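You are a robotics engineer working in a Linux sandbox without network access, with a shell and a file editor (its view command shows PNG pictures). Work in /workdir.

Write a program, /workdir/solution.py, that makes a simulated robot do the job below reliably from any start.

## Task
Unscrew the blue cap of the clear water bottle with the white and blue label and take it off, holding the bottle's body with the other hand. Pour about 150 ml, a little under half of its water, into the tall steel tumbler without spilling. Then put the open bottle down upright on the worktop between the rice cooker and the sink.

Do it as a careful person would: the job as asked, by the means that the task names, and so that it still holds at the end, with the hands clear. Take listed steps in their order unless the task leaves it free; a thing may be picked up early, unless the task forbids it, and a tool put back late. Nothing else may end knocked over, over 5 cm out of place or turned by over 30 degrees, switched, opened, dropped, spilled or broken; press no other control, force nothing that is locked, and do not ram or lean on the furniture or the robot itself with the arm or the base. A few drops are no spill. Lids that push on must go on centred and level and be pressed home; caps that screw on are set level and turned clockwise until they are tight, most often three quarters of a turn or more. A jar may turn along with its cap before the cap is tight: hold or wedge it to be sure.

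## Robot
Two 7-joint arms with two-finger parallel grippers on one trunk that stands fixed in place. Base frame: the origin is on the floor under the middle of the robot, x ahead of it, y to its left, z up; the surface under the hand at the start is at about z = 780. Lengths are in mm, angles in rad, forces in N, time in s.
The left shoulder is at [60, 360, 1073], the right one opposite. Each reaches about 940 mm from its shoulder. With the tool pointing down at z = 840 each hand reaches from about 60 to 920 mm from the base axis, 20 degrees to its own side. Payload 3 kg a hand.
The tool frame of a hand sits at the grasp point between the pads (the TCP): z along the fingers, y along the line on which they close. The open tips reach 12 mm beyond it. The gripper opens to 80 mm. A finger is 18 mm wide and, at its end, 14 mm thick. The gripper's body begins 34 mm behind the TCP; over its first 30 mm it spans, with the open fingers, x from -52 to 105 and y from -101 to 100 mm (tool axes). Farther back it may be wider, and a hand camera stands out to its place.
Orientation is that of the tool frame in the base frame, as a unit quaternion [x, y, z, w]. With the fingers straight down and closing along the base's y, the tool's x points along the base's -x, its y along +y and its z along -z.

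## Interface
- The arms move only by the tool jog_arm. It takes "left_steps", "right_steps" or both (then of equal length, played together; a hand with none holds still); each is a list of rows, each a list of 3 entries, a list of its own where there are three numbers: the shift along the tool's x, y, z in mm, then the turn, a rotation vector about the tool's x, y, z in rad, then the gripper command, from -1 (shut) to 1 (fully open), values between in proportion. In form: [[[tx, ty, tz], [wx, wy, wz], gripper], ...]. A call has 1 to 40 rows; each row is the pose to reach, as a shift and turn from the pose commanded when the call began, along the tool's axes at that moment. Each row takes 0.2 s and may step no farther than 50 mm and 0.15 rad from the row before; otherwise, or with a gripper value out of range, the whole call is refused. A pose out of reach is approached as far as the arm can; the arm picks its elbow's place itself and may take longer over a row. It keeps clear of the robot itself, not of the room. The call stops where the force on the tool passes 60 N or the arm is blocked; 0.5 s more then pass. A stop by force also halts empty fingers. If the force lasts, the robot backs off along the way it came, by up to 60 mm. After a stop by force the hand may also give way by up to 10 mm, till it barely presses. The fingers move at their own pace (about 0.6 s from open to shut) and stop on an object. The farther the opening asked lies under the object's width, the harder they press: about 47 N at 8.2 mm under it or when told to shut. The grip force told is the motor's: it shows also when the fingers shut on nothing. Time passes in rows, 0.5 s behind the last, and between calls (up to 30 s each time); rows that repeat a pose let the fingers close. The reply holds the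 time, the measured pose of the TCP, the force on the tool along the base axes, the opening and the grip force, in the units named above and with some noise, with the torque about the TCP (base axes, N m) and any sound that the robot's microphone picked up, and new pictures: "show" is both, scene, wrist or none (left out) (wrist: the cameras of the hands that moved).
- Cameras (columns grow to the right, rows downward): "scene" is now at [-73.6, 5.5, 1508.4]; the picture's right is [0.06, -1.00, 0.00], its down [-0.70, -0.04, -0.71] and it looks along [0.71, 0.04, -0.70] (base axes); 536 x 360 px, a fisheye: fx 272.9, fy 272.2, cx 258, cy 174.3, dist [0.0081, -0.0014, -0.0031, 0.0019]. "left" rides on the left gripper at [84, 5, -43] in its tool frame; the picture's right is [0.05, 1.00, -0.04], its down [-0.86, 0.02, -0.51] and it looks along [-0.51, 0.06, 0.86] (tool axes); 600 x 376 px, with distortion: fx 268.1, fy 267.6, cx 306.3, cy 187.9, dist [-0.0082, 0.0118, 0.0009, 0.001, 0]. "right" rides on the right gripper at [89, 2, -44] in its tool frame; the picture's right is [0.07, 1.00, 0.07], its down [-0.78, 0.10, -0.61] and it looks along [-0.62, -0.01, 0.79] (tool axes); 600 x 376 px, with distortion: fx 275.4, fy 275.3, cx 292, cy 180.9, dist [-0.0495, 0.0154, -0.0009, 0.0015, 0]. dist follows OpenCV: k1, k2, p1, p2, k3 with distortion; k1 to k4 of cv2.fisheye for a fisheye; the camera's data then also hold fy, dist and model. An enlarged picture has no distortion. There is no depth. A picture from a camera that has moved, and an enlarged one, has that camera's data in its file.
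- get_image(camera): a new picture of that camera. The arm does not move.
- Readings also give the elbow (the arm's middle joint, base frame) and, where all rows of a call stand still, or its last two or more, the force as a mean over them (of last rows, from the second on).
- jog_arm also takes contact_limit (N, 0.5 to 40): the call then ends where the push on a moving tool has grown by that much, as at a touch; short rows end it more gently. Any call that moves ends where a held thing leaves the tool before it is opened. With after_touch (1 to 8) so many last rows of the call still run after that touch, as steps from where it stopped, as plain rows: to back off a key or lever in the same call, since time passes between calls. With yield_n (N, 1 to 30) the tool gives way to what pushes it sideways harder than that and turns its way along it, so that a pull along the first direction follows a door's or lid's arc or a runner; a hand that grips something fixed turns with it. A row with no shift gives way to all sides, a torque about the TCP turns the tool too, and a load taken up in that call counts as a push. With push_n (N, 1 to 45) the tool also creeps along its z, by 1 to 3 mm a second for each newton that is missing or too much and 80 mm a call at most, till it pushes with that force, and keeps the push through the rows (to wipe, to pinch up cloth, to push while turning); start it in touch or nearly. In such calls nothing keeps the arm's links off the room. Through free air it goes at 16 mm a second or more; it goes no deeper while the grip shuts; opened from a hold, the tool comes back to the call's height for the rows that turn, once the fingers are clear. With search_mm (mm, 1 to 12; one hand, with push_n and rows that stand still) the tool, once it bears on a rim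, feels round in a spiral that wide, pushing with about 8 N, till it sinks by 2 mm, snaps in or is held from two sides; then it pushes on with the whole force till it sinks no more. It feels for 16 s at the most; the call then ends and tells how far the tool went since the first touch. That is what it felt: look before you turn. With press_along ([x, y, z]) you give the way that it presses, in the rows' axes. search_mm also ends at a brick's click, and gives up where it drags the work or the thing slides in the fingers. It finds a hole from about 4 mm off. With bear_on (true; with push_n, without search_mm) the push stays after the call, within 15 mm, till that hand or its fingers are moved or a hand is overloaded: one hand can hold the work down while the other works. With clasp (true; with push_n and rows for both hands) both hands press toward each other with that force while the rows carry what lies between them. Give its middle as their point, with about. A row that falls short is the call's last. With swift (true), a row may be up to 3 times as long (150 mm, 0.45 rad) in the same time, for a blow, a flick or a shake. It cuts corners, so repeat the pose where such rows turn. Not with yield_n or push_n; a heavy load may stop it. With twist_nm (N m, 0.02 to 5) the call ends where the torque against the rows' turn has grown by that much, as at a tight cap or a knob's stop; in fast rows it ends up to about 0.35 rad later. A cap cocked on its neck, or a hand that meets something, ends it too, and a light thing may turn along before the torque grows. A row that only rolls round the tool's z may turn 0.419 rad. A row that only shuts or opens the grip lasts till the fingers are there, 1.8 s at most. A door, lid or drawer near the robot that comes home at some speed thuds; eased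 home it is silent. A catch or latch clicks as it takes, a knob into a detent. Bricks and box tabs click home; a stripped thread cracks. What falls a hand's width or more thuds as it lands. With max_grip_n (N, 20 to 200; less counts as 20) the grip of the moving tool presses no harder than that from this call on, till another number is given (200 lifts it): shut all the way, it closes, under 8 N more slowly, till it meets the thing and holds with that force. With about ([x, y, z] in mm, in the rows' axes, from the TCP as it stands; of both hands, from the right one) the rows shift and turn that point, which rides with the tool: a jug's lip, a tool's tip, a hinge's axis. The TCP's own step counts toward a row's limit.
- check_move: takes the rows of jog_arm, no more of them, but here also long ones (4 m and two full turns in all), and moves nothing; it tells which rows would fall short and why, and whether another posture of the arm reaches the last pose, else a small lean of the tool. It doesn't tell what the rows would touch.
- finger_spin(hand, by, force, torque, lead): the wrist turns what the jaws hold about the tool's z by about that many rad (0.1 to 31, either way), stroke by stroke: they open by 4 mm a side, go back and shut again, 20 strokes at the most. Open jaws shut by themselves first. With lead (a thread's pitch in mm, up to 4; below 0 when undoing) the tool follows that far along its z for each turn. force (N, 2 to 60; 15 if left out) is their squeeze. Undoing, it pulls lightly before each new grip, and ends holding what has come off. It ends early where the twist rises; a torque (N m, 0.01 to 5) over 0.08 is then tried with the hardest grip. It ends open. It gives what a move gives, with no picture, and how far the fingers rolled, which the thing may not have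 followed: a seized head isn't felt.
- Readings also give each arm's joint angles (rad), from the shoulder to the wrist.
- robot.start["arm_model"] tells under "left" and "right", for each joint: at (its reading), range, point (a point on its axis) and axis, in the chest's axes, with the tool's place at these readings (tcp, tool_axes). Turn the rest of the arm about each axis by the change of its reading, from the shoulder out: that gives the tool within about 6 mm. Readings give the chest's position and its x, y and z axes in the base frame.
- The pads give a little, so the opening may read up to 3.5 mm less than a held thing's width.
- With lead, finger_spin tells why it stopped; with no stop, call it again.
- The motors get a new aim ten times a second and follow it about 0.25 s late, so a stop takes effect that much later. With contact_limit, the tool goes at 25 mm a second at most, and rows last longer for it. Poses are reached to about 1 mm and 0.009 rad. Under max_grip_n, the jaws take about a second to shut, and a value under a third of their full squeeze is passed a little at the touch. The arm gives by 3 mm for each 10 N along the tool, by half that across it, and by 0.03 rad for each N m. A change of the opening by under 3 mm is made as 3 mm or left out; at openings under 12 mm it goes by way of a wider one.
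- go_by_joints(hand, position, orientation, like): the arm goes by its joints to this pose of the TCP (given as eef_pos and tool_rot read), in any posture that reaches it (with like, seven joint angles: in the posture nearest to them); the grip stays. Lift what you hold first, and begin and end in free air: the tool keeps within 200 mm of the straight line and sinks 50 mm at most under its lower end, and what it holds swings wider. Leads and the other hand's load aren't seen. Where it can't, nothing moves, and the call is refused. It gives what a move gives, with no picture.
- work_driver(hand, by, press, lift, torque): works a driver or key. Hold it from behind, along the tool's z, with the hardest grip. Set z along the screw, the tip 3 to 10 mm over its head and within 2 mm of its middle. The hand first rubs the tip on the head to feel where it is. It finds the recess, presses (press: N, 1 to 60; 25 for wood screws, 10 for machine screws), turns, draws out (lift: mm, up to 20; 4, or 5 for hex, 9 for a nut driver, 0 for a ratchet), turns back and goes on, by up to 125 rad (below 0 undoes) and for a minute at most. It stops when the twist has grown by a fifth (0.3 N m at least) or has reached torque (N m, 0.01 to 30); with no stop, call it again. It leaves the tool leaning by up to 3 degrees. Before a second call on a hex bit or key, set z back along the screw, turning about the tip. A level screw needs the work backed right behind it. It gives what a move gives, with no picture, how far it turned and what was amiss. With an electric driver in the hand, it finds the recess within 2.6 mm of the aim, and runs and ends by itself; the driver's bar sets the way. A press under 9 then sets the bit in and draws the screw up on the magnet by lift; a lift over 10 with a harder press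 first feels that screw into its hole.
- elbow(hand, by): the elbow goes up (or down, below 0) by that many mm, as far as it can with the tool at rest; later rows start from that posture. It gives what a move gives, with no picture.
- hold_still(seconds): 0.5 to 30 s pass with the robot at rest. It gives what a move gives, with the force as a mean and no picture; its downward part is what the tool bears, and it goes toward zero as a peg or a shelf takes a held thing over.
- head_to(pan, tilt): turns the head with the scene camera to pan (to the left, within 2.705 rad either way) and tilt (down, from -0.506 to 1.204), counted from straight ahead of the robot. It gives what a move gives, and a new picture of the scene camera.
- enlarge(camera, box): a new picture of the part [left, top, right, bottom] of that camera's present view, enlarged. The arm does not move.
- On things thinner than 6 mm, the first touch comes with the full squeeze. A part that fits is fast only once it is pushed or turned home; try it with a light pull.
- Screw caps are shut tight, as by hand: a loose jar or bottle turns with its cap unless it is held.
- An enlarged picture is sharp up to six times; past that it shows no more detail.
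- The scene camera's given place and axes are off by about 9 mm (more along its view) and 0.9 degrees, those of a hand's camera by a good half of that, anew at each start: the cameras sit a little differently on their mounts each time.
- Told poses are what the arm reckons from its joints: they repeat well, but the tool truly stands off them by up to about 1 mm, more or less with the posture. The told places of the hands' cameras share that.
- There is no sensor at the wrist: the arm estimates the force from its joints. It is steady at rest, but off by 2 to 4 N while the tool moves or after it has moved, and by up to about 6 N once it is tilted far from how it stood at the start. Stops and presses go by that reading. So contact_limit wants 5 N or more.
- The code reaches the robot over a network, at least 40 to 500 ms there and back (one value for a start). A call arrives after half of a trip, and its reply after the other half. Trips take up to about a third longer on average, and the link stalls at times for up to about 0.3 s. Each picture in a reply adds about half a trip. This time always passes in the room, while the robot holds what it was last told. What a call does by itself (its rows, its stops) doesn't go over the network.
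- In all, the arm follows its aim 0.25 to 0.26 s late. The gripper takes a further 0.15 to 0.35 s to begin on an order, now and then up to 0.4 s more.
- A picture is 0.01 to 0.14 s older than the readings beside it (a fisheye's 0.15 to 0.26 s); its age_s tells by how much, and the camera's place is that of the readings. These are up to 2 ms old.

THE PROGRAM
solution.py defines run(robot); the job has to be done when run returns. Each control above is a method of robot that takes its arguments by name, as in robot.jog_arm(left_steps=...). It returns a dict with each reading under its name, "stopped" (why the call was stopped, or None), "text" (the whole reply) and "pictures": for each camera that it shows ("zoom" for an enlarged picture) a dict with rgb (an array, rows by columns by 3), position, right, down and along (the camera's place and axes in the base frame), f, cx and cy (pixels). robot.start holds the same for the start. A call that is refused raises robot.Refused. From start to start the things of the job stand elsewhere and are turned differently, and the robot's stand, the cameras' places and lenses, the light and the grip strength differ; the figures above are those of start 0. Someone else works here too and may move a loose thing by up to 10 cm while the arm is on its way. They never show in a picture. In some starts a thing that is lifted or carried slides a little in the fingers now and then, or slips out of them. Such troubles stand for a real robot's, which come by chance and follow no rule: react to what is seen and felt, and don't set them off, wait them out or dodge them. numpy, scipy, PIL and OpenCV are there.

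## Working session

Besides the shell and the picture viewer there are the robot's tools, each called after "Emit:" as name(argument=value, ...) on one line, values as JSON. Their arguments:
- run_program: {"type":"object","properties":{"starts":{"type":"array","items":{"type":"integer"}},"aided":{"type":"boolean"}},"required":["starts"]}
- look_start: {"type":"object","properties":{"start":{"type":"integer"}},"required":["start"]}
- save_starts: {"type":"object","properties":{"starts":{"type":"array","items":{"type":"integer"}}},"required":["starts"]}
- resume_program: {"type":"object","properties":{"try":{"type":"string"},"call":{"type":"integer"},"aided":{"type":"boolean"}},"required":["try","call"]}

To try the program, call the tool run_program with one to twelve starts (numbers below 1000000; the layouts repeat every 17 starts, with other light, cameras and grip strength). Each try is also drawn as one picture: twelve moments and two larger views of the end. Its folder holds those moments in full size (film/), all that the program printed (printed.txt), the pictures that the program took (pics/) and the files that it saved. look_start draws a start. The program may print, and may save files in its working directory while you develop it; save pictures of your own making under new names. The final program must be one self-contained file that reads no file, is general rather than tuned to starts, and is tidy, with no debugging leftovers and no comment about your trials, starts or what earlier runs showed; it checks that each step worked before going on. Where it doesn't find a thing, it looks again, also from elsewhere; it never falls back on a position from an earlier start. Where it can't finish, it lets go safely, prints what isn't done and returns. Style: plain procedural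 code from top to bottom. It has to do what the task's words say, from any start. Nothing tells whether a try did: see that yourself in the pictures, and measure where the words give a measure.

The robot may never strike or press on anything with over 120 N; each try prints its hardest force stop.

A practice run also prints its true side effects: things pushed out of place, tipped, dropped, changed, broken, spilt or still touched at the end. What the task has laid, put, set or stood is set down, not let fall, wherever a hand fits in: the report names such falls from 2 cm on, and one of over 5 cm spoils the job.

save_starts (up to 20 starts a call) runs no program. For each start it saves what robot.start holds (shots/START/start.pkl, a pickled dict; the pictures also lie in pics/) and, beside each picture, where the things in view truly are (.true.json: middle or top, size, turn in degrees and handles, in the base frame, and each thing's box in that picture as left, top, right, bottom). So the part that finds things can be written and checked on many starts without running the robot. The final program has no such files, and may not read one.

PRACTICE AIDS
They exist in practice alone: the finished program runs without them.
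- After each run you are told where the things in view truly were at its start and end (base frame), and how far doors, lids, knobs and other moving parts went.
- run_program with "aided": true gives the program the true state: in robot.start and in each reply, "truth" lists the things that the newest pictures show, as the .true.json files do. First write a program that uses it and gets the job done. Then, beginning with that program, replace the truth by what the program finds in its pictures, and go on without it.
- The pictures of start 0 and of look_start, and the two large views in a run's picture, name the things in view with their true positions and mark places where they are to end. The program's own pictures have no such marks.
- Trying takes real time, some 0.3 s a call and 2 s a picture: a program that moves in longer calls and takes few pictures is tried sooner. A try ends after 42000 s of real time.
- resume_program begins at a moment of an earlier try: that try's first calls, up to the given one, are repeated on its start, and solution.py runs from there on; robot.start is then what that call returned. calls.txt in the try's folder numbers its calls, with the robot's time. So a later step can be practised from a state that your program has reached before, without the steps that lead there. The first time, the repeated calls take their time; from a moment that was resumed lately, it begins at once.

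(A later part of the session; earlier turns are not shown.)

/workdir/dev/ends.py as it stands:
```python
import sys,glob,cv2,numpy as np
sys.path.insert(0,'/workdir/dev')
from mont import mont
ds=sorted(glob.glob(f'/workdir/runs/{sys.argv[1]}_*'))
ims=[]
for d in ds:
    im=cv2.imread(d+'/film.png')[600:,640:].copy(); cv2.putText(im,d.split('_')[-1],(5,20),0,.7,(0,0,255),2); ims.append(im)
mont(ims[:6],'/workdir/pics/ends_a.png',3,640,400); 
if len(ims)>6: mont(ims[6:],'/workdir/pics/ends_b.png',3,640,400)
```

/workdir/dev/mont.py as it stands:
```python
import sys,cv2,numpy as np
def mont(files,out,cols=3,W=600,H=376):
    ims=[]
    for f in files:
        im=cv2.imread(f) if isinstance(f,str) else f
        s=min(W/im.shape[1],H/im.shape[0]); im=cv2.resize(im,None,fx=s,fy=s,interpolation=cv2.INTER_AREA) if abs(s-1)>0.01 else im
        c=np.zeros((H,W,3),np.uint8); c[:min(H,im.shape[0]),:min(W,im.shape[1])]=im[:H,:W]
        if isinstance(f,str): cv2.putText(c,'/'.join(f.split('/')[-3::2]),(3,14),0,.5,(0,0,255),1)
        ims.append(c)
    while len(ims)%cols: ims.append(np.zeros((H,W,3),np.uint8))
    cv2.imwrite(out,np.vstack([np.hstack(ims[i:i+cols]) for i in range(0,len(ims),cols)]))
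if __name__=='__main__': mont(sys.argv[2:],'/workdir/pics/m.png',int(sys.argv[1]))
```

```bash
cd /workdir && sed -n 820,1210p solution.py
```

```text
def poured(job):
    return job.full - content(job.level) if job.full else 0


def enough(job):
    return poured(job) > POUR_ML - POUR_SLACK


def carrying(job, foot, heading, lean=UPRIGHT):
    """The holder's pose that brings the bottle's foot there."""
    axes = lean @ sideways(heading) @ job.seat.T
    return foot - axes @ job.foot, axes


def held_at(job):
    """Where the holder has the bottle's foot, and its own heading."""
    place, axes = pose(job, job.holder)
    return place + axes @ job.foot, bearing(axes[:, 2])


def foot_height(job):
    return held_at(job)[0][2] - worktop_height(job)


def set_down(job, foot, heading, lean=UPRIGHT):
    """Lowers the bottle till it rests there, all the way by touch if its seat is unknown. Tells if it is well held."""
    hand, known = job.holder, gauge(job)
    good = known and well_held(job)
    lean = lean if good else UPRIGHT
    foot = at_height(foot, worktop_height(job) + BOTTLE[0, 1] * np.linalg.norm(rotvec(lean)))
    down = carrying(job, foot, heading, lean)
    if good or known and foot_height(job) > LOW_LIFT:
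        reach(job, hand, [shifted(down, LOW_LIFT * UP)], step=20, swing=0.06)
    if touch_down(job, hand, down) > 9 and gauge(job):
        if held_at(job)[0][2] > foot[2] + 9:
            job.taken.append(foot)
            reach(job, hand, [shifted(pose(job, hand), LOW_LIFT * UP)], step=12)
            raise Failed("the bottle met something above the worktop")
        good = good and well_held(job)
    expect_bottle(job, foot + CAP_TOP * lean @ UP, 4)
    return good


def centre_fingers(job):
    """Moves the open holder sideways if the bottle is near one of its pads. Gives by how much."""
    place, axes = pose(job, job.holder)
    seen = water_line(picture(job, job.holder), at_height(place + axes @ job.squint, worktop_height(job)))
    aside = 0 if seen is None else (seen[0] - place) @ axes[:, 1] - job.squint[1]
    if abs(aside) < 4:
        return 0
    reach(job, job.holder, [(place + aside * axes[:, 1], axes)], step=3)
    return aside


def release_bottle(job):
    """Opens the fingers clear of the bottle. If it keeps following a pad, rubs it off against the worktop."""
    hand = job.holder
    ease_open(job, hand)
    for press in range(7, 13):
        aside = centre_fingers(job) and centre_fingers(job)
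        if not aside:
            return
        place, axes = pose(job, hand)
        back = -np.sign(aside) * axes[:, 1]
        rub = [(place - down * UP + way * back, axes) for down, way in ((press, 0), (press, 18), (press, 12), (0, 12))]
        glide(job, hand, rub, step=3)
    job.held[hand] = set_grip(job, hand, -1)
    raise Failed("the bottle clings to a finger")


def let_go(job):
    """Leaves the bottle standing and backs away. Tells if it is then seen there."""
    hand = job.holder
    release_bottle(job)
    foot, heading = held_at(job)
    reach(job, hand, [shifted(pose(job, hand), -way * level_dir(heading)) for way in (5, 15, 75)], step=15)
    near = approach(at_height(foot, worktop_height(job)), heading)[1]
    reach(job, hand, [near, shifted(near, 60 * UP - 50 * level_dir(heading))])
    return apart(see(job, job.mark, [hand]), foot) < 40


def rest(job, foot, heading, lean=UPRIGHT):
    """Rests the held bottle there. If it has slid in the fingers, lets go of it, to take it anew."""
    if not set_down(job, foot, heading, lean):
        watch(job, top_of(job, "cap"))
        let_go(job)
        raise Failed("the bottle slid in the fingers")


def lift(job):
    """If the bottle rests on the worktop, raises it a little and makes sure that it has come along."""
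    for _ in range(3):
        if foot_height(job) > LOW_LIFT / 3:
            return
        foot, heading = held_at(job)
        if well_held(job):
            reach(job, job.holder, [carrying(job, foot + LOW_LIFT * UP, heading)], step=12, swing=0.06)
        if not (gauge(job) and well_held(job)):
            rest(job, foot, heading)
    raise Failed("the bottle could not be lifted")


def carry(job, purpose, options, stance, costs):
    """Carries the bottle level and upright to above the best of these stances (foot, heading, lean), and gives it."""
    lift(job)
    start, first_heading = held_at(job)
    height = max(start[2], worktop_height(job) + LOW_LIFT)

    def route(*way):
        foot, heading, lean = stance(*way)
        return [carrying(job, at_height(start, height), first_heading), carrying(job, at_height(foot, height), heading),
                carrying(job, foot, heading, lean)]

    rim = top_of(job, "tumbler")
    paths = np.array([np.linspace(start, stance(*way)[0], 20) for way in options])[:, -1 if height > rim[2] else 2:]
    passing = apart(paths, rim).min(1)
    crowding = np.maximum(150 - passing, 0) / 150 + sum(2 * (apart(paths[:, -1], place) < 90) for place in job.taken)
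    way = choose(job, job.holder, purpose, options, route, costs + crowding, passing > BODY_R + RIM_R + 15, -0.5)
    reach(job, job.holder, route(*way)[:2], step=22, swing=0.07)
    return stance(*way)


def carry_home(job):
    """Carries the bottle to above a free place between the sink and the rice cooker."""
    def stance(depth, part, outward):
        foot = on_worktop(job, depth, part)
        return foot, bearing(foot - job.arms[job.holder].points[0]) + OUTWARD[job.holder] * outward, UPRIGHT

    options = grid([80, 115, 150, 190, 230], np.arange(0.2, 0.81, 0.1), [0.3, 0.6, 0.9, 1.2])
    return carry(job, "stand the bottle down", options, stance, np.abs(options - [160, 0.5, 0.7]) @ [0.001, 0.8, 0.1])


def present(job):
    """If need be, brings the bottle within the helper's reach, even leaning it that way. Gives its lean."""
    hand, shoulder = job.holder, job.arms[job.helper].points[0]
    start = held_at(job)[0]
    if apart(shoulder, start) < DOWN_REACH + 10:
        expect_bottle(job, start + CAP_TOP * UP, 3)
        return UPRIGHT

    def stance(depth, part, outward, veer):
        foot = on_worktop(job, depth, part)
        angle = max(apart(shoulder, foot) - DOWN_REACH, 0) / 400 / np.cos(veer)
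        return (foot, bearing(foot - job.arms[hand].points[0]) + OUTWARD[hand] * outward,
                tipped(bearing(shoulder - foot) + OUTWARD[hand] * veer, angle))

    options = front_places(np.arange(0.3, 1, 0.15), [0, 0.45, 0.9])
    feet, headings, leans = (np.array(column) for column in zip(*[stance(*way) for way in options]))
    routes = {hand: [[carrying(job, *each)] for each in zip(feet, headings, leans)],
              job.helper: [[(foot + CAP_TOP * lean @ UP, lean @ downward(bearing(foot - shoulder)))]
                           for foot, lean in zip(feet, leans)]}
    gaps = arm_gap(job, {each: rehearse(job, each, routes[each])[1] for each in OUTWARD})
    costs = (apart(feet, start) / 1500 + 0.1 * np.abs(options[:, 2] - 0.75)
             + 7 * np.linalg.norm(rotvec(leans), axis=1) + np.maximum(35 - gaps, 0) / 40)
    foot, heading, lean = carry(job, "bring the bottle nearer", options, stance, costs)
    rest(job, foot, heading, lean)
    return lean


def unscrew(job, lean):
    """Twists the cap off with the helper and lifts it clear of the neck."""
    hand = job.helper
    top, axis = top_of(job, "cap"), lean @ UP
    heading = bearing(top - job.arms[hand].points[0])
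    for _ in range(3):
        reach(job, hand, [(top + 75 * axis, lean @ downward(heading - OUTWARD[hand] * 0.9))])
        first = look(job, hand, "cap", lean)
        roll(job, hand, -OUTWARD[hand] * 1.8)
        if look(job, hand, "cap", lean) is None and first is None:
            continue
        top, axes = top_of(job, "cap"), lean @ downward(heading + OUTWARD[hand] * 0.9)
        job.grip[hand] = 0.3
        reach(job, hand, [(top + 25 * axis, axes), (top + 8 * axis, axes), (top - axis, axes)], step=18)
        job.cap_loose = True
        if any("come off" in act(job, "finger_spin", hand=hand, by=-12, force=CAP_GRIP_N, torque=2, lead=-3)["text"]
               for _ in range(2)):
            job.mark, job.grip[hand], job.held[hand] = "ring", -1, 2 * CAP_R
            reach(job, hand, [shifted(pose(job, hand), way * axis) for way in (20, 75)], step=15, max_grip_n=CAP_GRIP_N)
            unwind(job, hand)
            return
    raise Failed("the cap did not come off")


def unwind(job, hand):
    """Turns the hand's last joint back to its zero."""
    _, tool, _, pivots = forward(job.arms[hand], posture(job, hand)[None])
    roll(job, hand, -posture(job, hand)[6] * np.sign(pivots[0, 6] @ tool[0, :, 2]))


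def lay_cap(job, before_sink=True):
    """Sets the cap down on the worktop's front part, on the helper's side of the bottle."""
    hand, shoulder = job.helper, job.arms[job.helper].points[0]
    if not job.held[hand]:
        return

    def route(depth, part, lean, outward):
        point = on_worktop(job, depth, part) + (CAP_H - 1 + CAP_R * lean) * UP
        heading = bearing(point - shoulder)
        axes = tipped(heading, -lean) @ downward(heading + OUTWARD[hand] * outward)
        return [(point - way * axes[:, 2], axes) for way in (180, 45, 16, 0)]

    options = front_places([0, 0.1, 0.2, 0.3], [-0.6, 0])
    points = np.array([on_worktop(job, *option[:2]) for option in options])
    aside = OUTWARD[hand] * (points - pose(job, job.holder)[0]) @ job.edge[1][:, 1]
    costs = 0.0005 * aside + np.abs(options) @ [-0.001, 0, 1.5, 0.1]
    allowed = (aside > 170) & ((options[:, 1] > 0) | before_sink)
    high, above, near, down = route(*choose(job, hand, "set the cap down", options, route, costs, allowed, 0.2))
    reach(job, hand, [high, above, near], step=25)
    touch_down(job, hand, down)
    job.cap_loose = False
    job.taken.append(down[0])
    release_cap(job, hand)
    reach(job, hand, [above, high])
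    job.grip[hand] = 1


def trace_cap(job):
    """Finds out whether the loosened cap is on the neck, or else where it may lie."""
    below = at_height(pose(job, job.helper)[0], worktop_height(job) + CAP_H)
    pics = [picture(job, "scene"), picture(job, job.helper)]
    watch(job, top_of(job, "cap"))
    pics.append(picture(job, job.helper))
    job.cap_loose = False
    job.mark = "cap" if spot(pics[-1], "cap", top_of(job, "cap") + 4 * UP, 20) else "ring"
    if job.mark == "ring":
        job.taken += [place for pic in pics for place in spot(pic, "cap", below, 290)]


def blue_at_fingers(job, hand):
    blue = shades(picture(job, hand))["blue"] > 0.2
    rows, columns = blue.shape
    return blue[rows // 2:, columns // 4:-columns // 4]


def release_cap(job, hand):
    """Opens the fingers and rises a little. If the cap clings to a pad, rocks it off against the worktop."""
    place, axes = pose(job, hand)
    set_grip(job, hand, 0.3)
    for press in range(8):
        before = blue_at_fingers(job, hand)
        reach(job, hand, [(place + 15 * UP, axes)], step=8)
        after = blue_at_fingers(job, hand)
        if (before & after).sum() <= 0.68 * (before | after).sum():
            return
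        rocks = [(place - press * UP, axes @ turn([0, angle, 0])) for angle in (0, -0.2, 0.25 + 0.05 * press)]
        glide(job, hand, rocks, step=8, swing=0.1)
        glide(job, hand, [(place, axes)], swing=0.1)
    raise Failed("the cap clings to a finger")


def tilted(job, heading, toward, tilt):
    """The holder's pose for that tilt of the bottle: the steeper, the nearer its lip is to the rim."""
    short, back, height = (np.interp(np.degrees(tilt), LIP_PATH[:, 0], LIP_PATH[:, k]) for k in (1, 2, 3))
    lean = tipped(toward, tilt)
    lip = top_of(job, "tumbler") - short * level_dir(toward) - back * level_dir(heading) + height * UP
    return carrying(job, lip - lean @ (MOUTH * UP + NECK_R * level_dir(toward)), heading, lean)


def tip_out(job, poses):
    """Tips out what is missing, less so at first, and learns from the new level how much steeper to go."""
    before = content(job.level)
    caution = 0 if job.extra_tilt else 6 * max(abs(job.foot[2] - GRIP_AHEAD) - 1, 0.3)
    tilts = pouring_tilts(before, POUR_ML - poured(job) - caution)
    try:
        reach(job, job.holder, poses(np.linspace(np.radians(50), tilts[0] - 0.04, 6)[1:]))
        reach(job, job.holder, poses(tilts + job.extra_tilt))
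    finally:
        reach(job, job.holder, poses(np.radians([50, 25, 10, 3, 0])), swing=0.1)
    if not gauge(job):
        raise Failed("the water in the bottle cannot be seen")
    extras = np.linspace(-0.06, 0.06, 60)
    job.extra_tilt += min(extras, key=lambda extra: abs(before - outflow(before, tilts - extra) - content(job.level)))


def pour(job):
    """Pours till the level in the bottle shows that enough is in the tumbler, or the grip has become poor."""
    hand = job.holder
    watch(job, top_of(job, "tumbler"))
    look(job, job.helper, "tumbler")
    lift(job)
    for _ in range(6):
        rim = top_of(job, "tumbler")
        ahead = bearing(rim - job.arms[hand].points[0])
        foot, first_heading = held_at(job)
        raised = carrying(job, at_height(foot, rim[2] + 20), first_heading)

        def poses(outward, inward, tilts):
            heading = ahead + OUTWARD[hand] * outward
            return [tilted(job, heading, heading - OUTWARD[hand] * inward, tilt) for tilt in tilts]

        options = grid(np.arange(0, 1.3, 0.15), [0.25, 0.5, 0.75, 1, 1.25])
        way = choose(job, hand, "pour", options, lambda *way: [raised] + poses(*way, np.radians(LIP_PATH[:, 0])),
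                     np.abs(options - [0.7, 1.25]) @ [0.1, 0.5])
        reach(job, hand, [raised] + poses(*way, [0]), step=30, swing=0.1)
        if not (gauge(job) and well_held(job)) or enough(job):
            return
        if apart(see(job, "tumbler", OUTWARD), rim) > 10:
            continue
        reach(job, hand, poses(*way, np.radians([25, 50])), swing=0.1)
        way_back = poses(*way, np.radians([25, 0]))
        look(job, job.helper, "tumbler")
        if apart(top_of(job, "tumbler"), rim) > 10:
            reach(job, hand, way_back, swing=0.1)
            continue
        tip_out(job, lambda tilts: poses(*way, tilts))
        if enough(job):
            return


def stand_bottle(job):
    """Stands the bottle on the worktop between the sink and the rice cooker."""
    if job.held[job.holder]:
        look(job, job.helper, "tumbler")
        set_down(job, *carry_home(job))
        job.standing = let_go(job)


def work(job):
    """Does what is left of the job, in its order."""
    if job.between is None:
        survey(job)
        size_up(job)
    if not job.held[job.holder] and not (job.standing and enough(job)):
        take_bottle(job)
    if job.mark == "cap":
        unscrew(job, present(job))
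    try:
        lay_cap(job, before_sink=False)
    except NoWay:
        with suppress(NoWay):
            rest(job, *carry_home(job))
            lay_cap(job)
    if not enough(job):
        pour(job)
    stand_bottle(job)
    lay_cap(job)


def back_off(job):
    """Opens the empty hands that are at the bottle and draws them back."""
    for hand in OUTWARD:
        place, axes = pose(job, hand)
        if not job.held[hand] and (job.grip[hand] < 1 or apart(place, top_of(job, "cap")) < 50):
            set_grip(job, hand, 1)
            glide(job, hand, [(place - 75 * axes[:, 2], axes)], step=15)


def secure_bottle(job):
    """Looks how the bottle sits in the fingers now, and stands it down."""
    if job.held[job.holder] and pose(job, job.holder)[1][2, 0] > 0.9:
        gauge(job)
    stand_bottle(job)


def open_up(job):
    """Opens the holder if the bottle that it still holds rests on the worktop."""
    if job.held[job.holder] and foot_height(job) < LOW_LIFT / 3:
        ease_open(job, job.holder)


def try_each(job, *steps):
    for step in steps:
        with suppress(Failed, job.robot.Refused):
            step(job)


def undone(job):
    steps = {"the cap is not off": job.mark == "ring",
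             "the cap is not set down": not job.held[job.helper],
             f"about {poured(job):.0f} ml are poured, not {POUR_ML:.0f}": abs(poured(job) - POUR_ML) < 2 * POUR_SLACK,
             "the bottle does not stand between the rice cooker and the sink": job.standing}
    return [step for step, done in steps.items() if not done]


def run(robot):
    job = begin(robot)
    for _ in range(8):
        try:
            work(job)
        except (Failed, robot.Refused) as trouble:
            print(f"Trouble: {trouble}.")
            try_each(job, back_off, trace_cap if job.cap_loose and not job.held[job.helper] else secure_bottle)
        if job.standing and enough(job) and not job.held[job.helper]:
            break
    try_each(job, secure_bottle, open_up, lay_cap)
    print("Not done: " + "; ".join(undone(job)) + "." if undone(job) else f"Done: poured about {poured(job):.0f} ml.")
```

```bash
cd /workdir && python3 - <<'E'
import ast,collections
src=open('solution.py').read()
t=ast.parse(src)
defs=set()
for n in t.body:
    if isinstance(n,(ast.FunctionDef,ast.ClassDef)): defs.add(n.name)
    elif isinstance(n,ast.Assign):
        for x in ast.walk(n):
            if isinstance(x,ast.Name) and isinstance(x.ctx,ast.Store): defs.add(x.id)
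    elif isinstance(n,(ast.Import,ast.ImportFrom)):
        for a in n.names: defs.add((a.asname or a.name))
used=collections.Counter(x.id for x in ast.walk(t) if isinstance(x,ast.Name) and isinstance(x.ctx,ast.Load))
print([d for d in defs if not used[d]])
import builtins
stores={x.id for x in ast.walk(t) if isinstance(x,ast.Name) and isinstance(x.ctx,ast.Store)}|{x.arg for x in ast.walk(t) if isinstance(x,ast.arg)}|{x.name for x in ast.walk(t) if isinstance(x,(ast.FunctionDef,ast.ExceptHandler))}
print([u for u in used if u not in defs and u not in stores and not hasattr(builtins,u)])
print(max(len(l) for l in src.splitlines()))
E
cp solution.py keep/sol_final_040.py; rm -rf keep/src_040; cp -r src keep/src_040; grep -n "truth\|open(\|imwrite\|save" solution.py
```

```text
['run']
[]
123
533:def ease_open(job, hand):
788:        ease_open(job, hand)
877:    ease_open(job, hand)
1177:        ease_open(job, job.holder)
```

Emit:
run_program(starts=[408,409,410,411,412,413,414,415,416,417,418,419])

```text
start 408: the program ran to its end; ended at 195 s after 113 calls; force stops 0; side effects: none; picture: runs/040_start408/film.png
truly, at the start (base frame, mm): water bottle middle [740.0, -110.0, 884.0], turned -170.0 degrees; steel tumbler middle [877.0, -27.0, 875.0], turned 21.0 degrees; back worktop top [777.0, 165.0, 780.0], turned -97.0 degrees; water bottle cap middle [740.0, -110.0, 984.0], turned -170.0 degrees
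truly, at the end (base frame, mm): water bottle middle [764.0, 91.0, 884.0], turned -149.0 degrees; steel tumbler middle [877.0, -27.0, 875.0], turned 21.0 degrees; back worktop top [777.0, 165.0, 780.0], turned -97.0 degrees; water bottle cap middle [738.0, 184.0, 788.0], turned 165.0 degrees; rice cooker cook lever middle [914.0, 550.0, 879.0], slid to -0.0 (shut 0.0, open 16.0); rice cooker lid middle [863.0, 709.0, 999.0], turned to -0.0 degrees (shut 0.0, open 95.0)
truly, parts that move: rice cooker cook lever slides from 0 (shut) to 16 (open) mm: -0 at the start, -0 to -0 on the way, -0 at the end; corner cupboard door turns from 0 (shut) to 100 (open) degrees: 0 at the start, 0 to 0 on the way, 0 at the end; rice cooker lid turns from 0 (shut) to 95 (open) degrees: -0 at the start, -0 to -0 on the way, -0 at the end
Done: poured about 153 ml.

start 409: the program ran to its end; ended at 205 s after 120 calls; force stops 0; side effects: none; picture: runs/040_start409/film.png
truly, at the start (base frame, mm): water bottle middle [530.0, 468.0, 878.0], turned 75.0 degrees; steel tumbler middle [612.0, 816.0, 869.0], turned 159.0 degrees; back worktop top [348.0, 723.0, 774.0], turned -46.0 degrees; water bottle cap middle [530.0, 468.0, 978.0], turned 75.0 degrees
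truly, at the end (base frame, mm): water bottle middle [350.0, 736.0, 878.0], turned 124.0 degrees; steel tumbler middle [612.0, 816.0, 869.0], turned 159.0 degrees; back worktop top [348.0, 723.0, 774.0], turned -46.0 degrees; water bottle cap middle [642.0, 234.0, 782.0], turned -107.0 degrees
truly, parts that move: rice cooker cook lever slides from 0 (shut) to 16 (open) mm: -0 at the start, -0 to -0 on the way, -0 at the end; sink cupboard right door turns from 0 (shut) to 100 (open) degrees: 0 at the start, 0 to 0 on the way, 0 at the end
Done: poured about 147 ml.

start 410: the program ran to its end; ended at 173 s after 111 calls; force stops 0; side effects: none; picture: runs/040_start410/film.png
truly, at the start (base frame, mm): water bottle middle [700.0, -249.0, 890.0], turned 65.0 degrees; steel tumbler middle [925.0, -148.0, 881.0], turned -35.0 degrees; back worktop top [893.0, -40.0, 786.0], turned -128.0 degrees; water bottle cap middle [700.0, -249.0, 990.0], turned 65.0 degrees
truly, at the end (base frame, mm): water bottle middle [854.0, 35.0, 890.0], turned 95.0 degrees; steel tumbler middle [925.0, -148.0, 881.0], turned -35.0 degrees; back worktop top [893.0, -40.0, 786.0], turned -128.0 degrees; water bottle cap middle [761.0, -1.0, 794.0], turned 39.0 degrees
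truly, parts that move: corner cupboard door turns from 0 (shut) to 100 (open) degrees: 0 at the start, 0 to 0 on the way, 0 at the end; rice cooker cook lever slides from 0 (shut) to 16 (open) mm: -0 at the start, -0 to -0 on the way, -0 at the end
Done: poured about 143 ml.

start 411: the program ran to its end; ended at 146 s after 109 calls; force stops 0; side effects: none; picture: runs/040_start411/film.png
truly, at the start (base frame, mm): water bottle middle [768.0, -89.0, 874.0], turned 34.0 degrees; steel tumbler middle [898.0, 68.0, 865.0], turned 32.0 degrees; back worktop top [803.0, 233.0, 770.0], turned -89.0 degrees; water bottle cap middle [768.0, -89.0, 974.0], turned 34.0 degrees
truly, at the end (base frame, mm): water bottle middle [763.0, 254.0, 874.0], turned 49.0 degrees; steel tumbler middle [898.0, 68.0, 865.0], turned 32.0 degrees; back worktop top [803.0, 233.0, 770.0], turned -89.0 degrees; water bottle cap middle [766.0, -82.0, 778.0], turned -95.0 degrees
truly, parts that move: rice cooker cook lever slides from 0 (shut) to 16 (open) mm: -0 at the start, -0 to -0 on the way, -0 at the end; sink cupboard left door turns from 0 (shut) to 100 (open) degrees: 0 at the start, 0 to 0 on the way, 0 at the end
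Done: poured about 145 ml.

start 412: the program ran to its end; ended at 143 s after 111 calls; force stops 0; side effects: none; picture: runs/040_start412/film.png
truly, at the start (base frame, mm): water bottle middle [692.0, 18.0, 884.0], turned 65.0 degrees; steel tumbler middle [879.0, 113.0, 875.0], turned 23.0 degrees; back worktop top [733.0, 334.0, 780.0], turned -89.0 degrees; water bottle cap middle [692.0, 18.0, 983.0], turned 65.0 degrees
truly, at the end (base frame, mm): water bottle middle [705.0, 376.0, 884.0], turned 81.0 degrees; steel tumbler middle [879.0, 113.0, 875.0], turned 23.0 degrees; back worktop top [733.0, 334.0, 780.0], turned -89.0 degrees; water bottle cap middle [701.0, 6.0, 788.0], turned -69.0 degrees; dish cloth middle [602.0, -437.0, 775.0], its own corners [[538.0, -310.0, 733.0], [547.0, -569.0, 733.0], [698.0, -562.0, 783.0], [685.0, -301.0, 783.0]], 80% lying open
truly, parts that move: rice cooker cook lever slides from 0 (shut) to 16 (open) mm: -0 at the start, -0 to -0 on the way, -0 at the end; sink cupboard left door turns from 0 (shut) to 100 (open) degrees: 0 at the start, 0 to 0 on the way, 0 at the end
Done: poured about 143 ml.

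start 413: the program ran to its end; ended at 132 s after 111 calls; force stops 0; side effects: none; picture: runs/040_start413/film.png
truly, at the start (base frame, mm): water bottle middle [693.0, -13.0, 889.0], turned 149.0 degrees; steel tumbler middle [916.0, 128.0, 880.0], turned -145.0 degrees; back worktop top [741.0, 254.0, 785.0], turned -94.0 degrees; water bottle cap middle [693.0, -13.0, 988.0], turned 149.0 degrees
truly, at the end (base frame, mm): water bottle middle [705.0, 283.0, 889.0], turned 162.0 degrees; steel tumbler middle [916.0, 128.0, 880.0], turned -145.0 degrees; back worktop top [741.0, 254.0, 785.0], turned -94.0 degrees
truly, parts that move: rice cooker cook lever slides from 0 (shut) to 16 (open) mm: -0 at the start, -0 to -0 on the way, -0 at the end
Trouble: the cap slipped out of the fingers.
Done: poured about 152 ml.

start 414: the program ran to its end; ended at 137 s after 110 calls; force stops 0; side effects: none; picture: runs/040_start414/film.png
truly, at the start (base frame, mm): water bottle middle [699.0, 45.0, 886.0], turned -76.0 degrees; steel tumbler middle [960.0, 225.0, 877.0], turned 34.0 degrees; back worktop top [727.0, 340.0, 782.0], turned -86.0 degrees; water bottle cap middle [699.0, 45.0, 986.0], turned -76.0 degrees
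truly, at the end (base frame, mm): water bottle middle [685.0, 349.0, 886.0], turned -59.0 degrees; steel tumbler middle [960.0, 225.0, 877.0], turned 34.0 degrees; back worktop top [727.0, 340.0, 782.0], turned -86.0 degrees; water bottle cap middle [708.0, 19.0, 790.0], turned 153.0 degrees
truly, parts that move: rice cooker cook lever slides from 0 (shut) to 16 (open) mm: -0 at the start, -0 to -0 on the way, -0 at the end; sink cupboard left door turns from 0 (shut) to 100 (open) degrees: 0 at the start, 0 to 0 on the way, 0 at the end
Done: poured about 142 ml.

start 415: the program ran to its end; ended at 172 s after 110 calls; force stops 0; side effects: none; picture: runs/040_start415/film.png
truly, at the start (base frame, mm): water bottle middle [734.0, -53.0, 881.0], turned -71.0 degrees; steel tumbler middle [966.0, 131.0, 873.0], turned -31.0 degrees; back worktop top [764.0, 235.0, 778.0], turned -94.0 degrees; water bottle cap middle [734.0, -53.0, 981.0], turned -71.0 degrees
truly, at the end (base frame, mm): water bottle middle [722.0, 252.0, 881.0], turned -50.0 degrees; steel tumbler middle [966.0, 131.0, 873.0], turned -31.0 degrees; back worktop top [764.0, 235.0, 778.0], turned -94.0 degrees; water bottle cap middle [658.0, -96.0, 785.0], turned 65.0 degrees
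truly, parts that move: rice cooker cook lever slides from 0 (shut) to 16 (open) mm: -0 at the start, -0 to -0 on the way, -0 at the end
Trouble: the cap slipped out of the fingers.
Done: poured about 154 ml.

start 416: the program ran to its end; ended at 156 s after 109 calls; force stops 0; side effects: none; picture: runs/040_start416/film.png
truly, at the start (base frame, mm): water bottle middle [715.0, -2.0, 876.0], turned 175.0 degrees; steel tumbler middle [829.0, 181.0, 867.0], turned -39.0 degrees; back worktop top [721.0, 300.0, 772.0], turned -86.0 degrees; water bottle cap middle [715.0, -2.0, 975.0], turned 175.0 degrees
truly, at the end (base frame, mm): water bottle middle [688.0, 318.0, 876.0], turned -168.0 degrees; steel tumbler middle [829.0, 181.0, 867.0], turned -39.0 degrees; back worktop top [721.0, 300.0, 772.0], turned -86.0 degrees; water bottle cap middle [705.0, -18.0, 780.0], turned 46.0 degrees
truly, parts that move: rice cooker cook lever slides from 0 (shut) to 16 (open) mm: -0 at the start, -0 to -0 on the way, -0 at the end; sink cupboard left door turns from 0 (shut) to 100 (open) degrees: 0 at the start, 0 to 0 on the way, 0 at the end
Done: poured about 145 ml.

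start 417: the program ran to its end; ended at 147 s after 111 calls; force stops 0; side effects: none; picture: runs/040_start417/film.png
truly, at the start (base frame, mm): water bottle middle [703.0, 20.0, 884.0], turned -8.0 degrees; steel tumbler middle [957.0, 93.0, 875.0], turned -84.0 degrees; back worktop top [738.0, 317.0, 780.0], turned -92.0 degrees; water bottle cap middle [703.0, 20.0, 984.0], turned -8.0 degrees
truly, at the end (base frame, mm): water bottle middle [703.0, 327.0, 884.0], turned 6.0 degrees; steel tumbler middle [957.0, 93.0, 875.0], turned -84.0 degrees; back worktop top [738.0, 317.0, 780.0], turned -92.0 degrees; water bottle cap middle [692.0, -44.0, 788.0], turned -142.0 degrees
truly, parts that move: rice cooker cook lever slides from 0 (shut) to 16 (open) mm: -0 at the start, -0 to -0 on the way, -0 at the end; sink cupboard left door turns from 0 (shut) to 100 (open) degrees: 0 at the start, 0 to 0 on the way, 0 at the end
Done: poured about 155 ml.

start 418: the program ran to its end; ended at 138 s after 110 calls; force stops 0; side effects: none; picture: runs/040_start418/film.png
truly, at the start (base frame, mm): water bottle middle [664.0, -36.0, 879.0], turned 157.0 degrees; steel tumbler middle [779.0, 158.0, 870.0], turned 164.0 degrees; back worktop top [719.0, 246.0, 775.0], turned -90.0 degrees; water bottle cap middle [664.0, -36.0, 978.0], turned 157.0 degrees
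truly, at the end (base frame, mm): water bottle middle [652.0, 254.0, 879.0], turned 169.0 degrees; steel tumbler middle [779.0, 158.0, 870.0], turned 164.0 degrees; back worktop top [719.0, 246.0, 775.0], turned -90.0 degrees; water bottle cap middle [687.0, -16.0, 783.0], turned 29.0 degrees
truly, parts that move: rice cooker cook lever slides from 0 (shut) to 16 (open) mm: -0 at the start, -0 to -0 on the way, -0 at the end
Done: poured about 152 ml.

start 419: the program ran to its end; ended at 153 s after 110 calls; force stops 0; side effects: none; picture: runs/040_start419/film.png
truly, at the start (base frame, mm): water bottle middle [646.0, 49.0, 883.0], turned -28.0 degrees; steel tumbler middle [966.0, 280.0, 874.0], turned -6.0 degrees; back worktop top [700.0, 329.0, 779.0], turned -87.0 degrees; water bottle cap middle [646.0, 49.0, 983.0], turned -28.0 degrees
truly, at the end (base frame, mm): water bottle middle [660.0, 362.0, 883.0], turned -9.0 degrees; steel tumbler middle [966.0, 280.0, 874.0], turned -6.0 degrees; back worktop top [700.0, 329.0, 779.0], turned -87.0 degrees; water bottle cap middle [675.0, -3.0, 787.0], turned -162.0 degrees
truly, parts that move: rice cooker cook lever slides from 0 (shut) to 16 (open) mm: -0 at the start, -0 to -0 on the way, -0 at the end; sink cupboard left door turns from 0 (shut) to 100 (open) degrees: 0 at the start, 0 to 0 on the way, 0 at the end
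Done: poured about 154 ml.
```

```bash
cd /workdir && python3 dev/ends.py 040 && cat runs/040_start413/calls.txt | cut -c1-170 | sed -n 55,112p; ls runs/040_start413 runs/040_start413/film
```

```text
55 31.4 s enlarge
56 33.2 s jog_arm
57 33.2 s get_image
58 33.4 s enlarge
59 35.0 s jog_arm
60 58.6 s finger_spin
61 60.4 s jog_arm
62 63.3 s jog_arm
63 64.7 s jog_arm
64 66.2 s hold_still
65 66.3 s get_image
66 70.3 s jog_arm
67 71.8 s hold_still
68 71.9 s get_image
69 73.1 s jog_arm
70 76.8 s jog_arm
71 78.4 s jog_arm
72 80.1 s jog_arm
73 81.7 s jog_arm
74 81.7 s get_image
75 81.8 s get_image
76 84.2 s jog_arm
77 84.3 s get_image
78 86.2 s jog_arm
79 86.2 s get_image
80 86.3 s enlarge
81 87.7 s jog_arm
82 89.3 s hold_still
83 89.3 s get_image
84 92.4 s jog_arm
85 94.0 s hold_still
86 94.0 s get_image
87 94.5 s get_image
88 94.6 s enlarge
89 94.7 s get_image
90 94.9 s enlarge
91 97.5 s jog_arm
92 97.5 s get_image
93 97.7 s enlarge
94 99.3 s jog_arm
95 107.7 s jog_arm
96 111.2 s jog_arm
97 112.8 s hold_still
98 112.8 s get_image
99 113.4 s get_image
100 113.5 s enlarge
101 115.2 s jog_arm
102 116.8 s hold_still
103 116.8 s get_image
104 119.5 s jog_arm
105 123.1 s jog_arm
106 127.9 s jog_arm
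107 127.9 s get_image
108 130.0 s jog_arm
109 131.6 s jog_arm
110 131.7 s get_image
111 131.8 s enlarge
runs/040_start413:
calls.txt
film
film.png
pics
printed.txt
solution.py

runs/040_start413/film:
00_0s.png
01_0s.png
02_2s.png
03_8s.png
04_20s.png
05_31s.png
06_70s.png
07_82s.png
08_94s.png
09_108s.png
10_120s.png
11_132s.png
```

View /workdir/runs/040_start413/film.png

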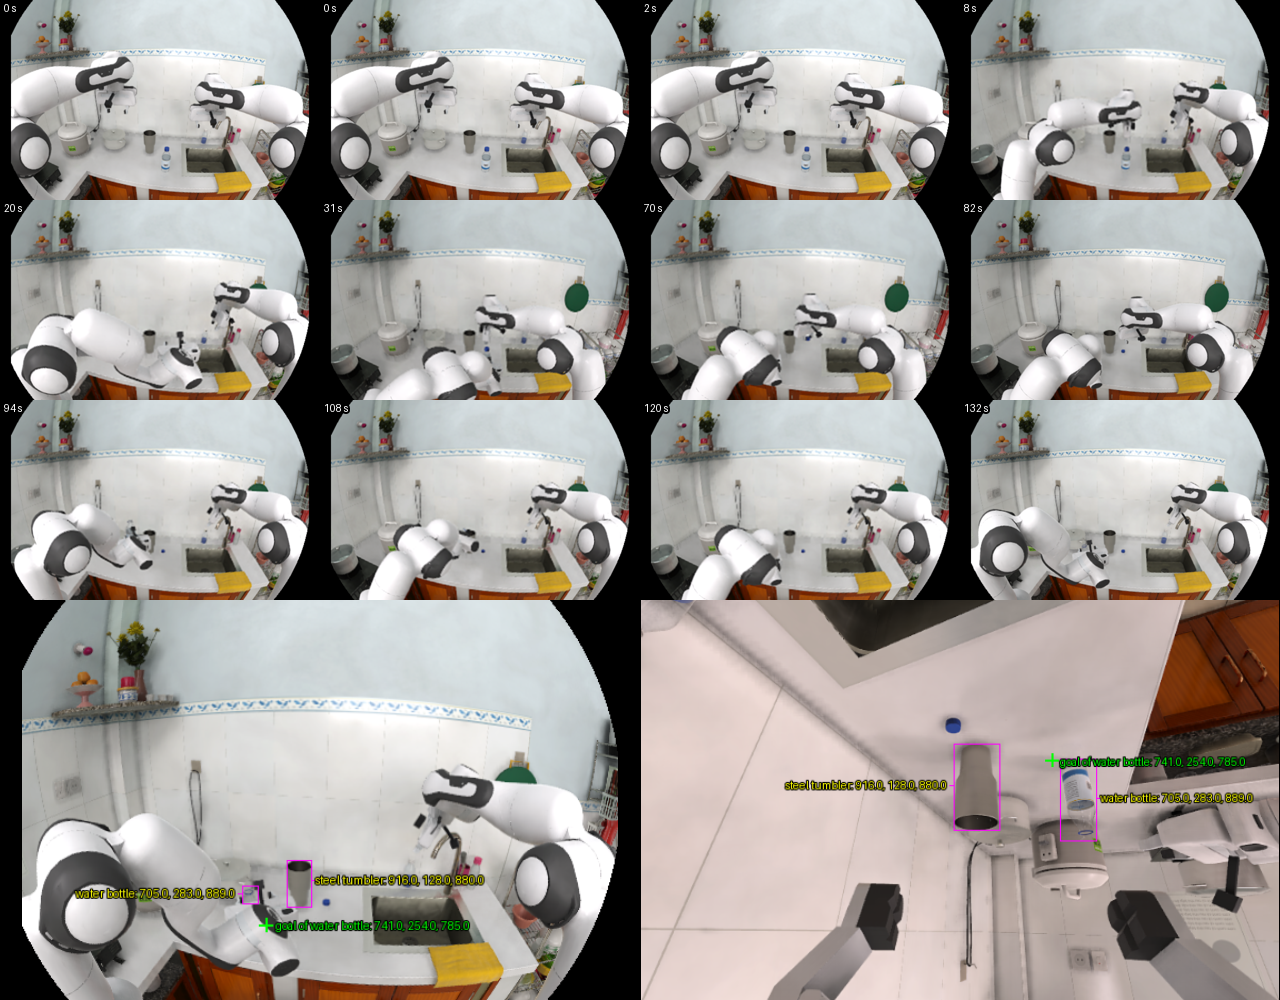

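View /workdir/pics/ends_a.png

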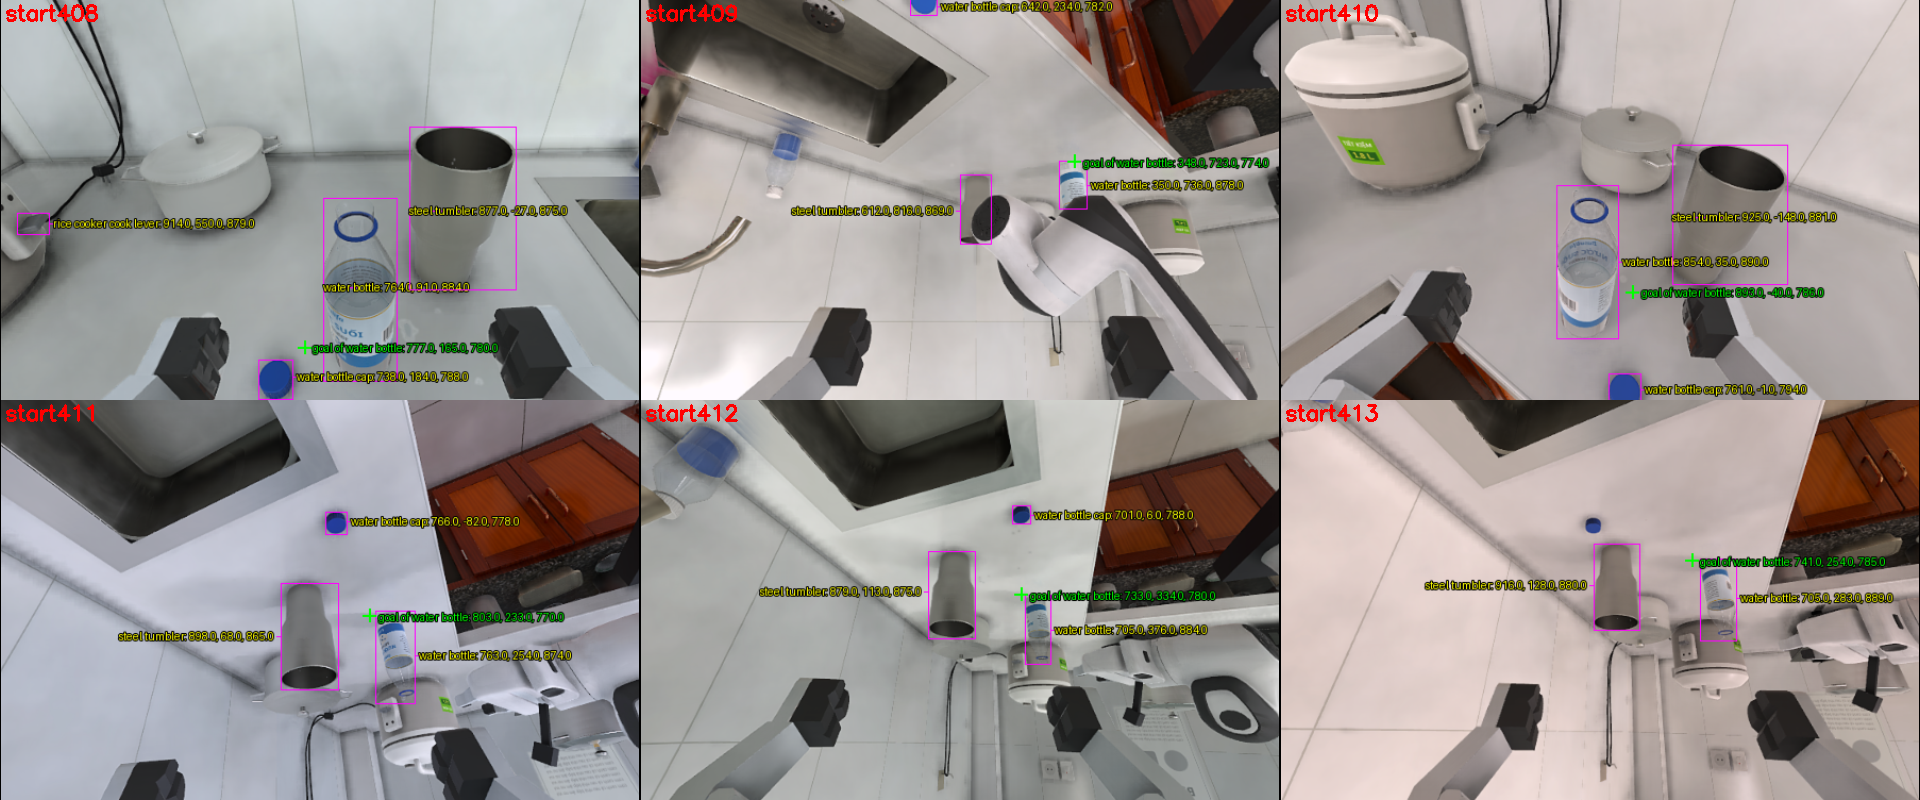

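View /workdir/pics/ends_b.png

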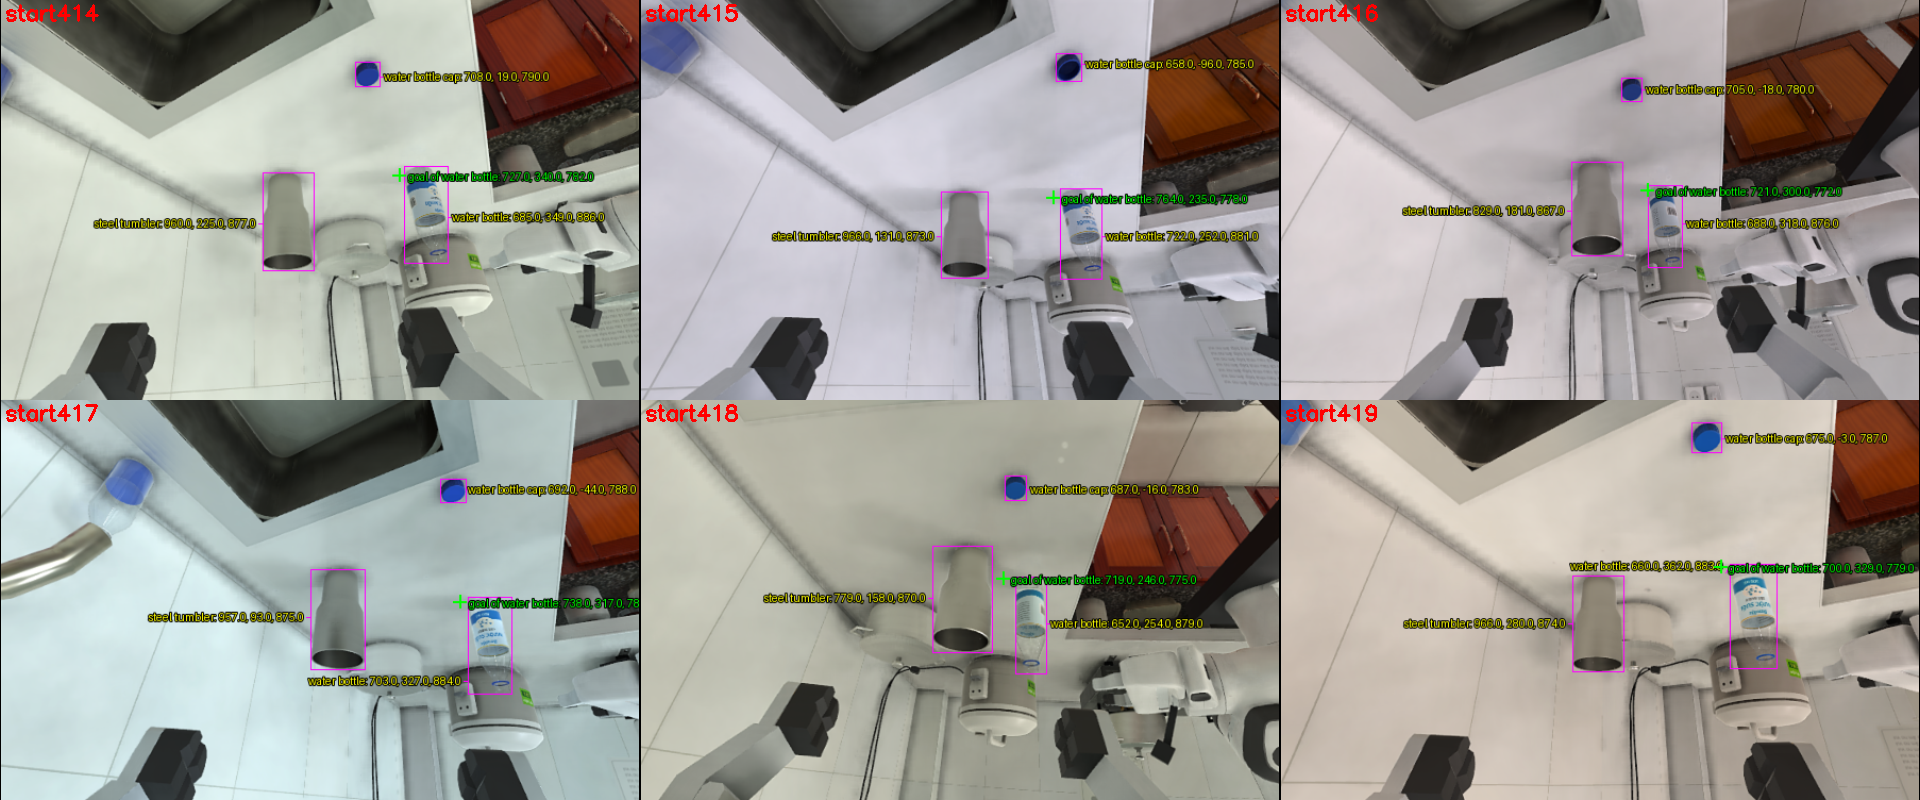

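```bash
cd /workdir && python3 dev/drops.py 040 2>&1 | tail -15; sed -n 55,112p runs/040_start415/calls.txt | tr '\n' ';'
```

```text
55 54.5 s jog_arm;56 54.9 s get_image;57 55.4 s enlarge;58 57.4 s jog_arm;59 82.2 s finger_spin;60 84.3 s jog_arm;61 87.1 s jog_arm;62 88.8 s jog_arm;63 90.6 s hold_still;64 90.9 s get_image;65 95.3 s jog_arm;66 97.2 s hold_still;67 97.5 s get_image;68 99.0 s jog_arm;69 102.9 s jog_arm;70 105.1 s jog_arm;71 107.1 s jog_arm;72 109.1 s jog_arm;73 109.4 s get_image;74 109.9 s get_image;75 112.7 s jog_arm;76 113.1 s get_image;77 115.3 s jog_arm;78 115.7 s get_image;79 116.2 s enlarge;80 117.8 s jog_arm;81 119.6 s hold_still;82 120.0 s get_image;83 123.0 s jog_arm;84 124.8 s hold_still;85 125.1 s get_image;86 126.0 s get_image;87 126.5 s enlarge;88 127.0 s get_image;89 127.5 s enlarge;90 130.5 s jog_arm;91 130.8 s get_image;92 131.4 s enlarge;93 133.4 s jog_arm;94 142.0 s jog_arm;95 145.6 s jog_arm;96 147.4 s hold_still;97 147.7 s get_image;98 148.8 s get_image;99 149.2 s enlarge;100 150.9 s jog_arm;101 152.7 s hold_still;102 153.0 s get_image;103 156.2 s jog_arm;104 160.2 s jog_arm;105 165.8 s jog_arm;106 166.2 s get_image;107 168.9 s jog_arm;108 170.8 s jog_arm;109 171.1 s get_image;110 171.6 s enlarge;
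```

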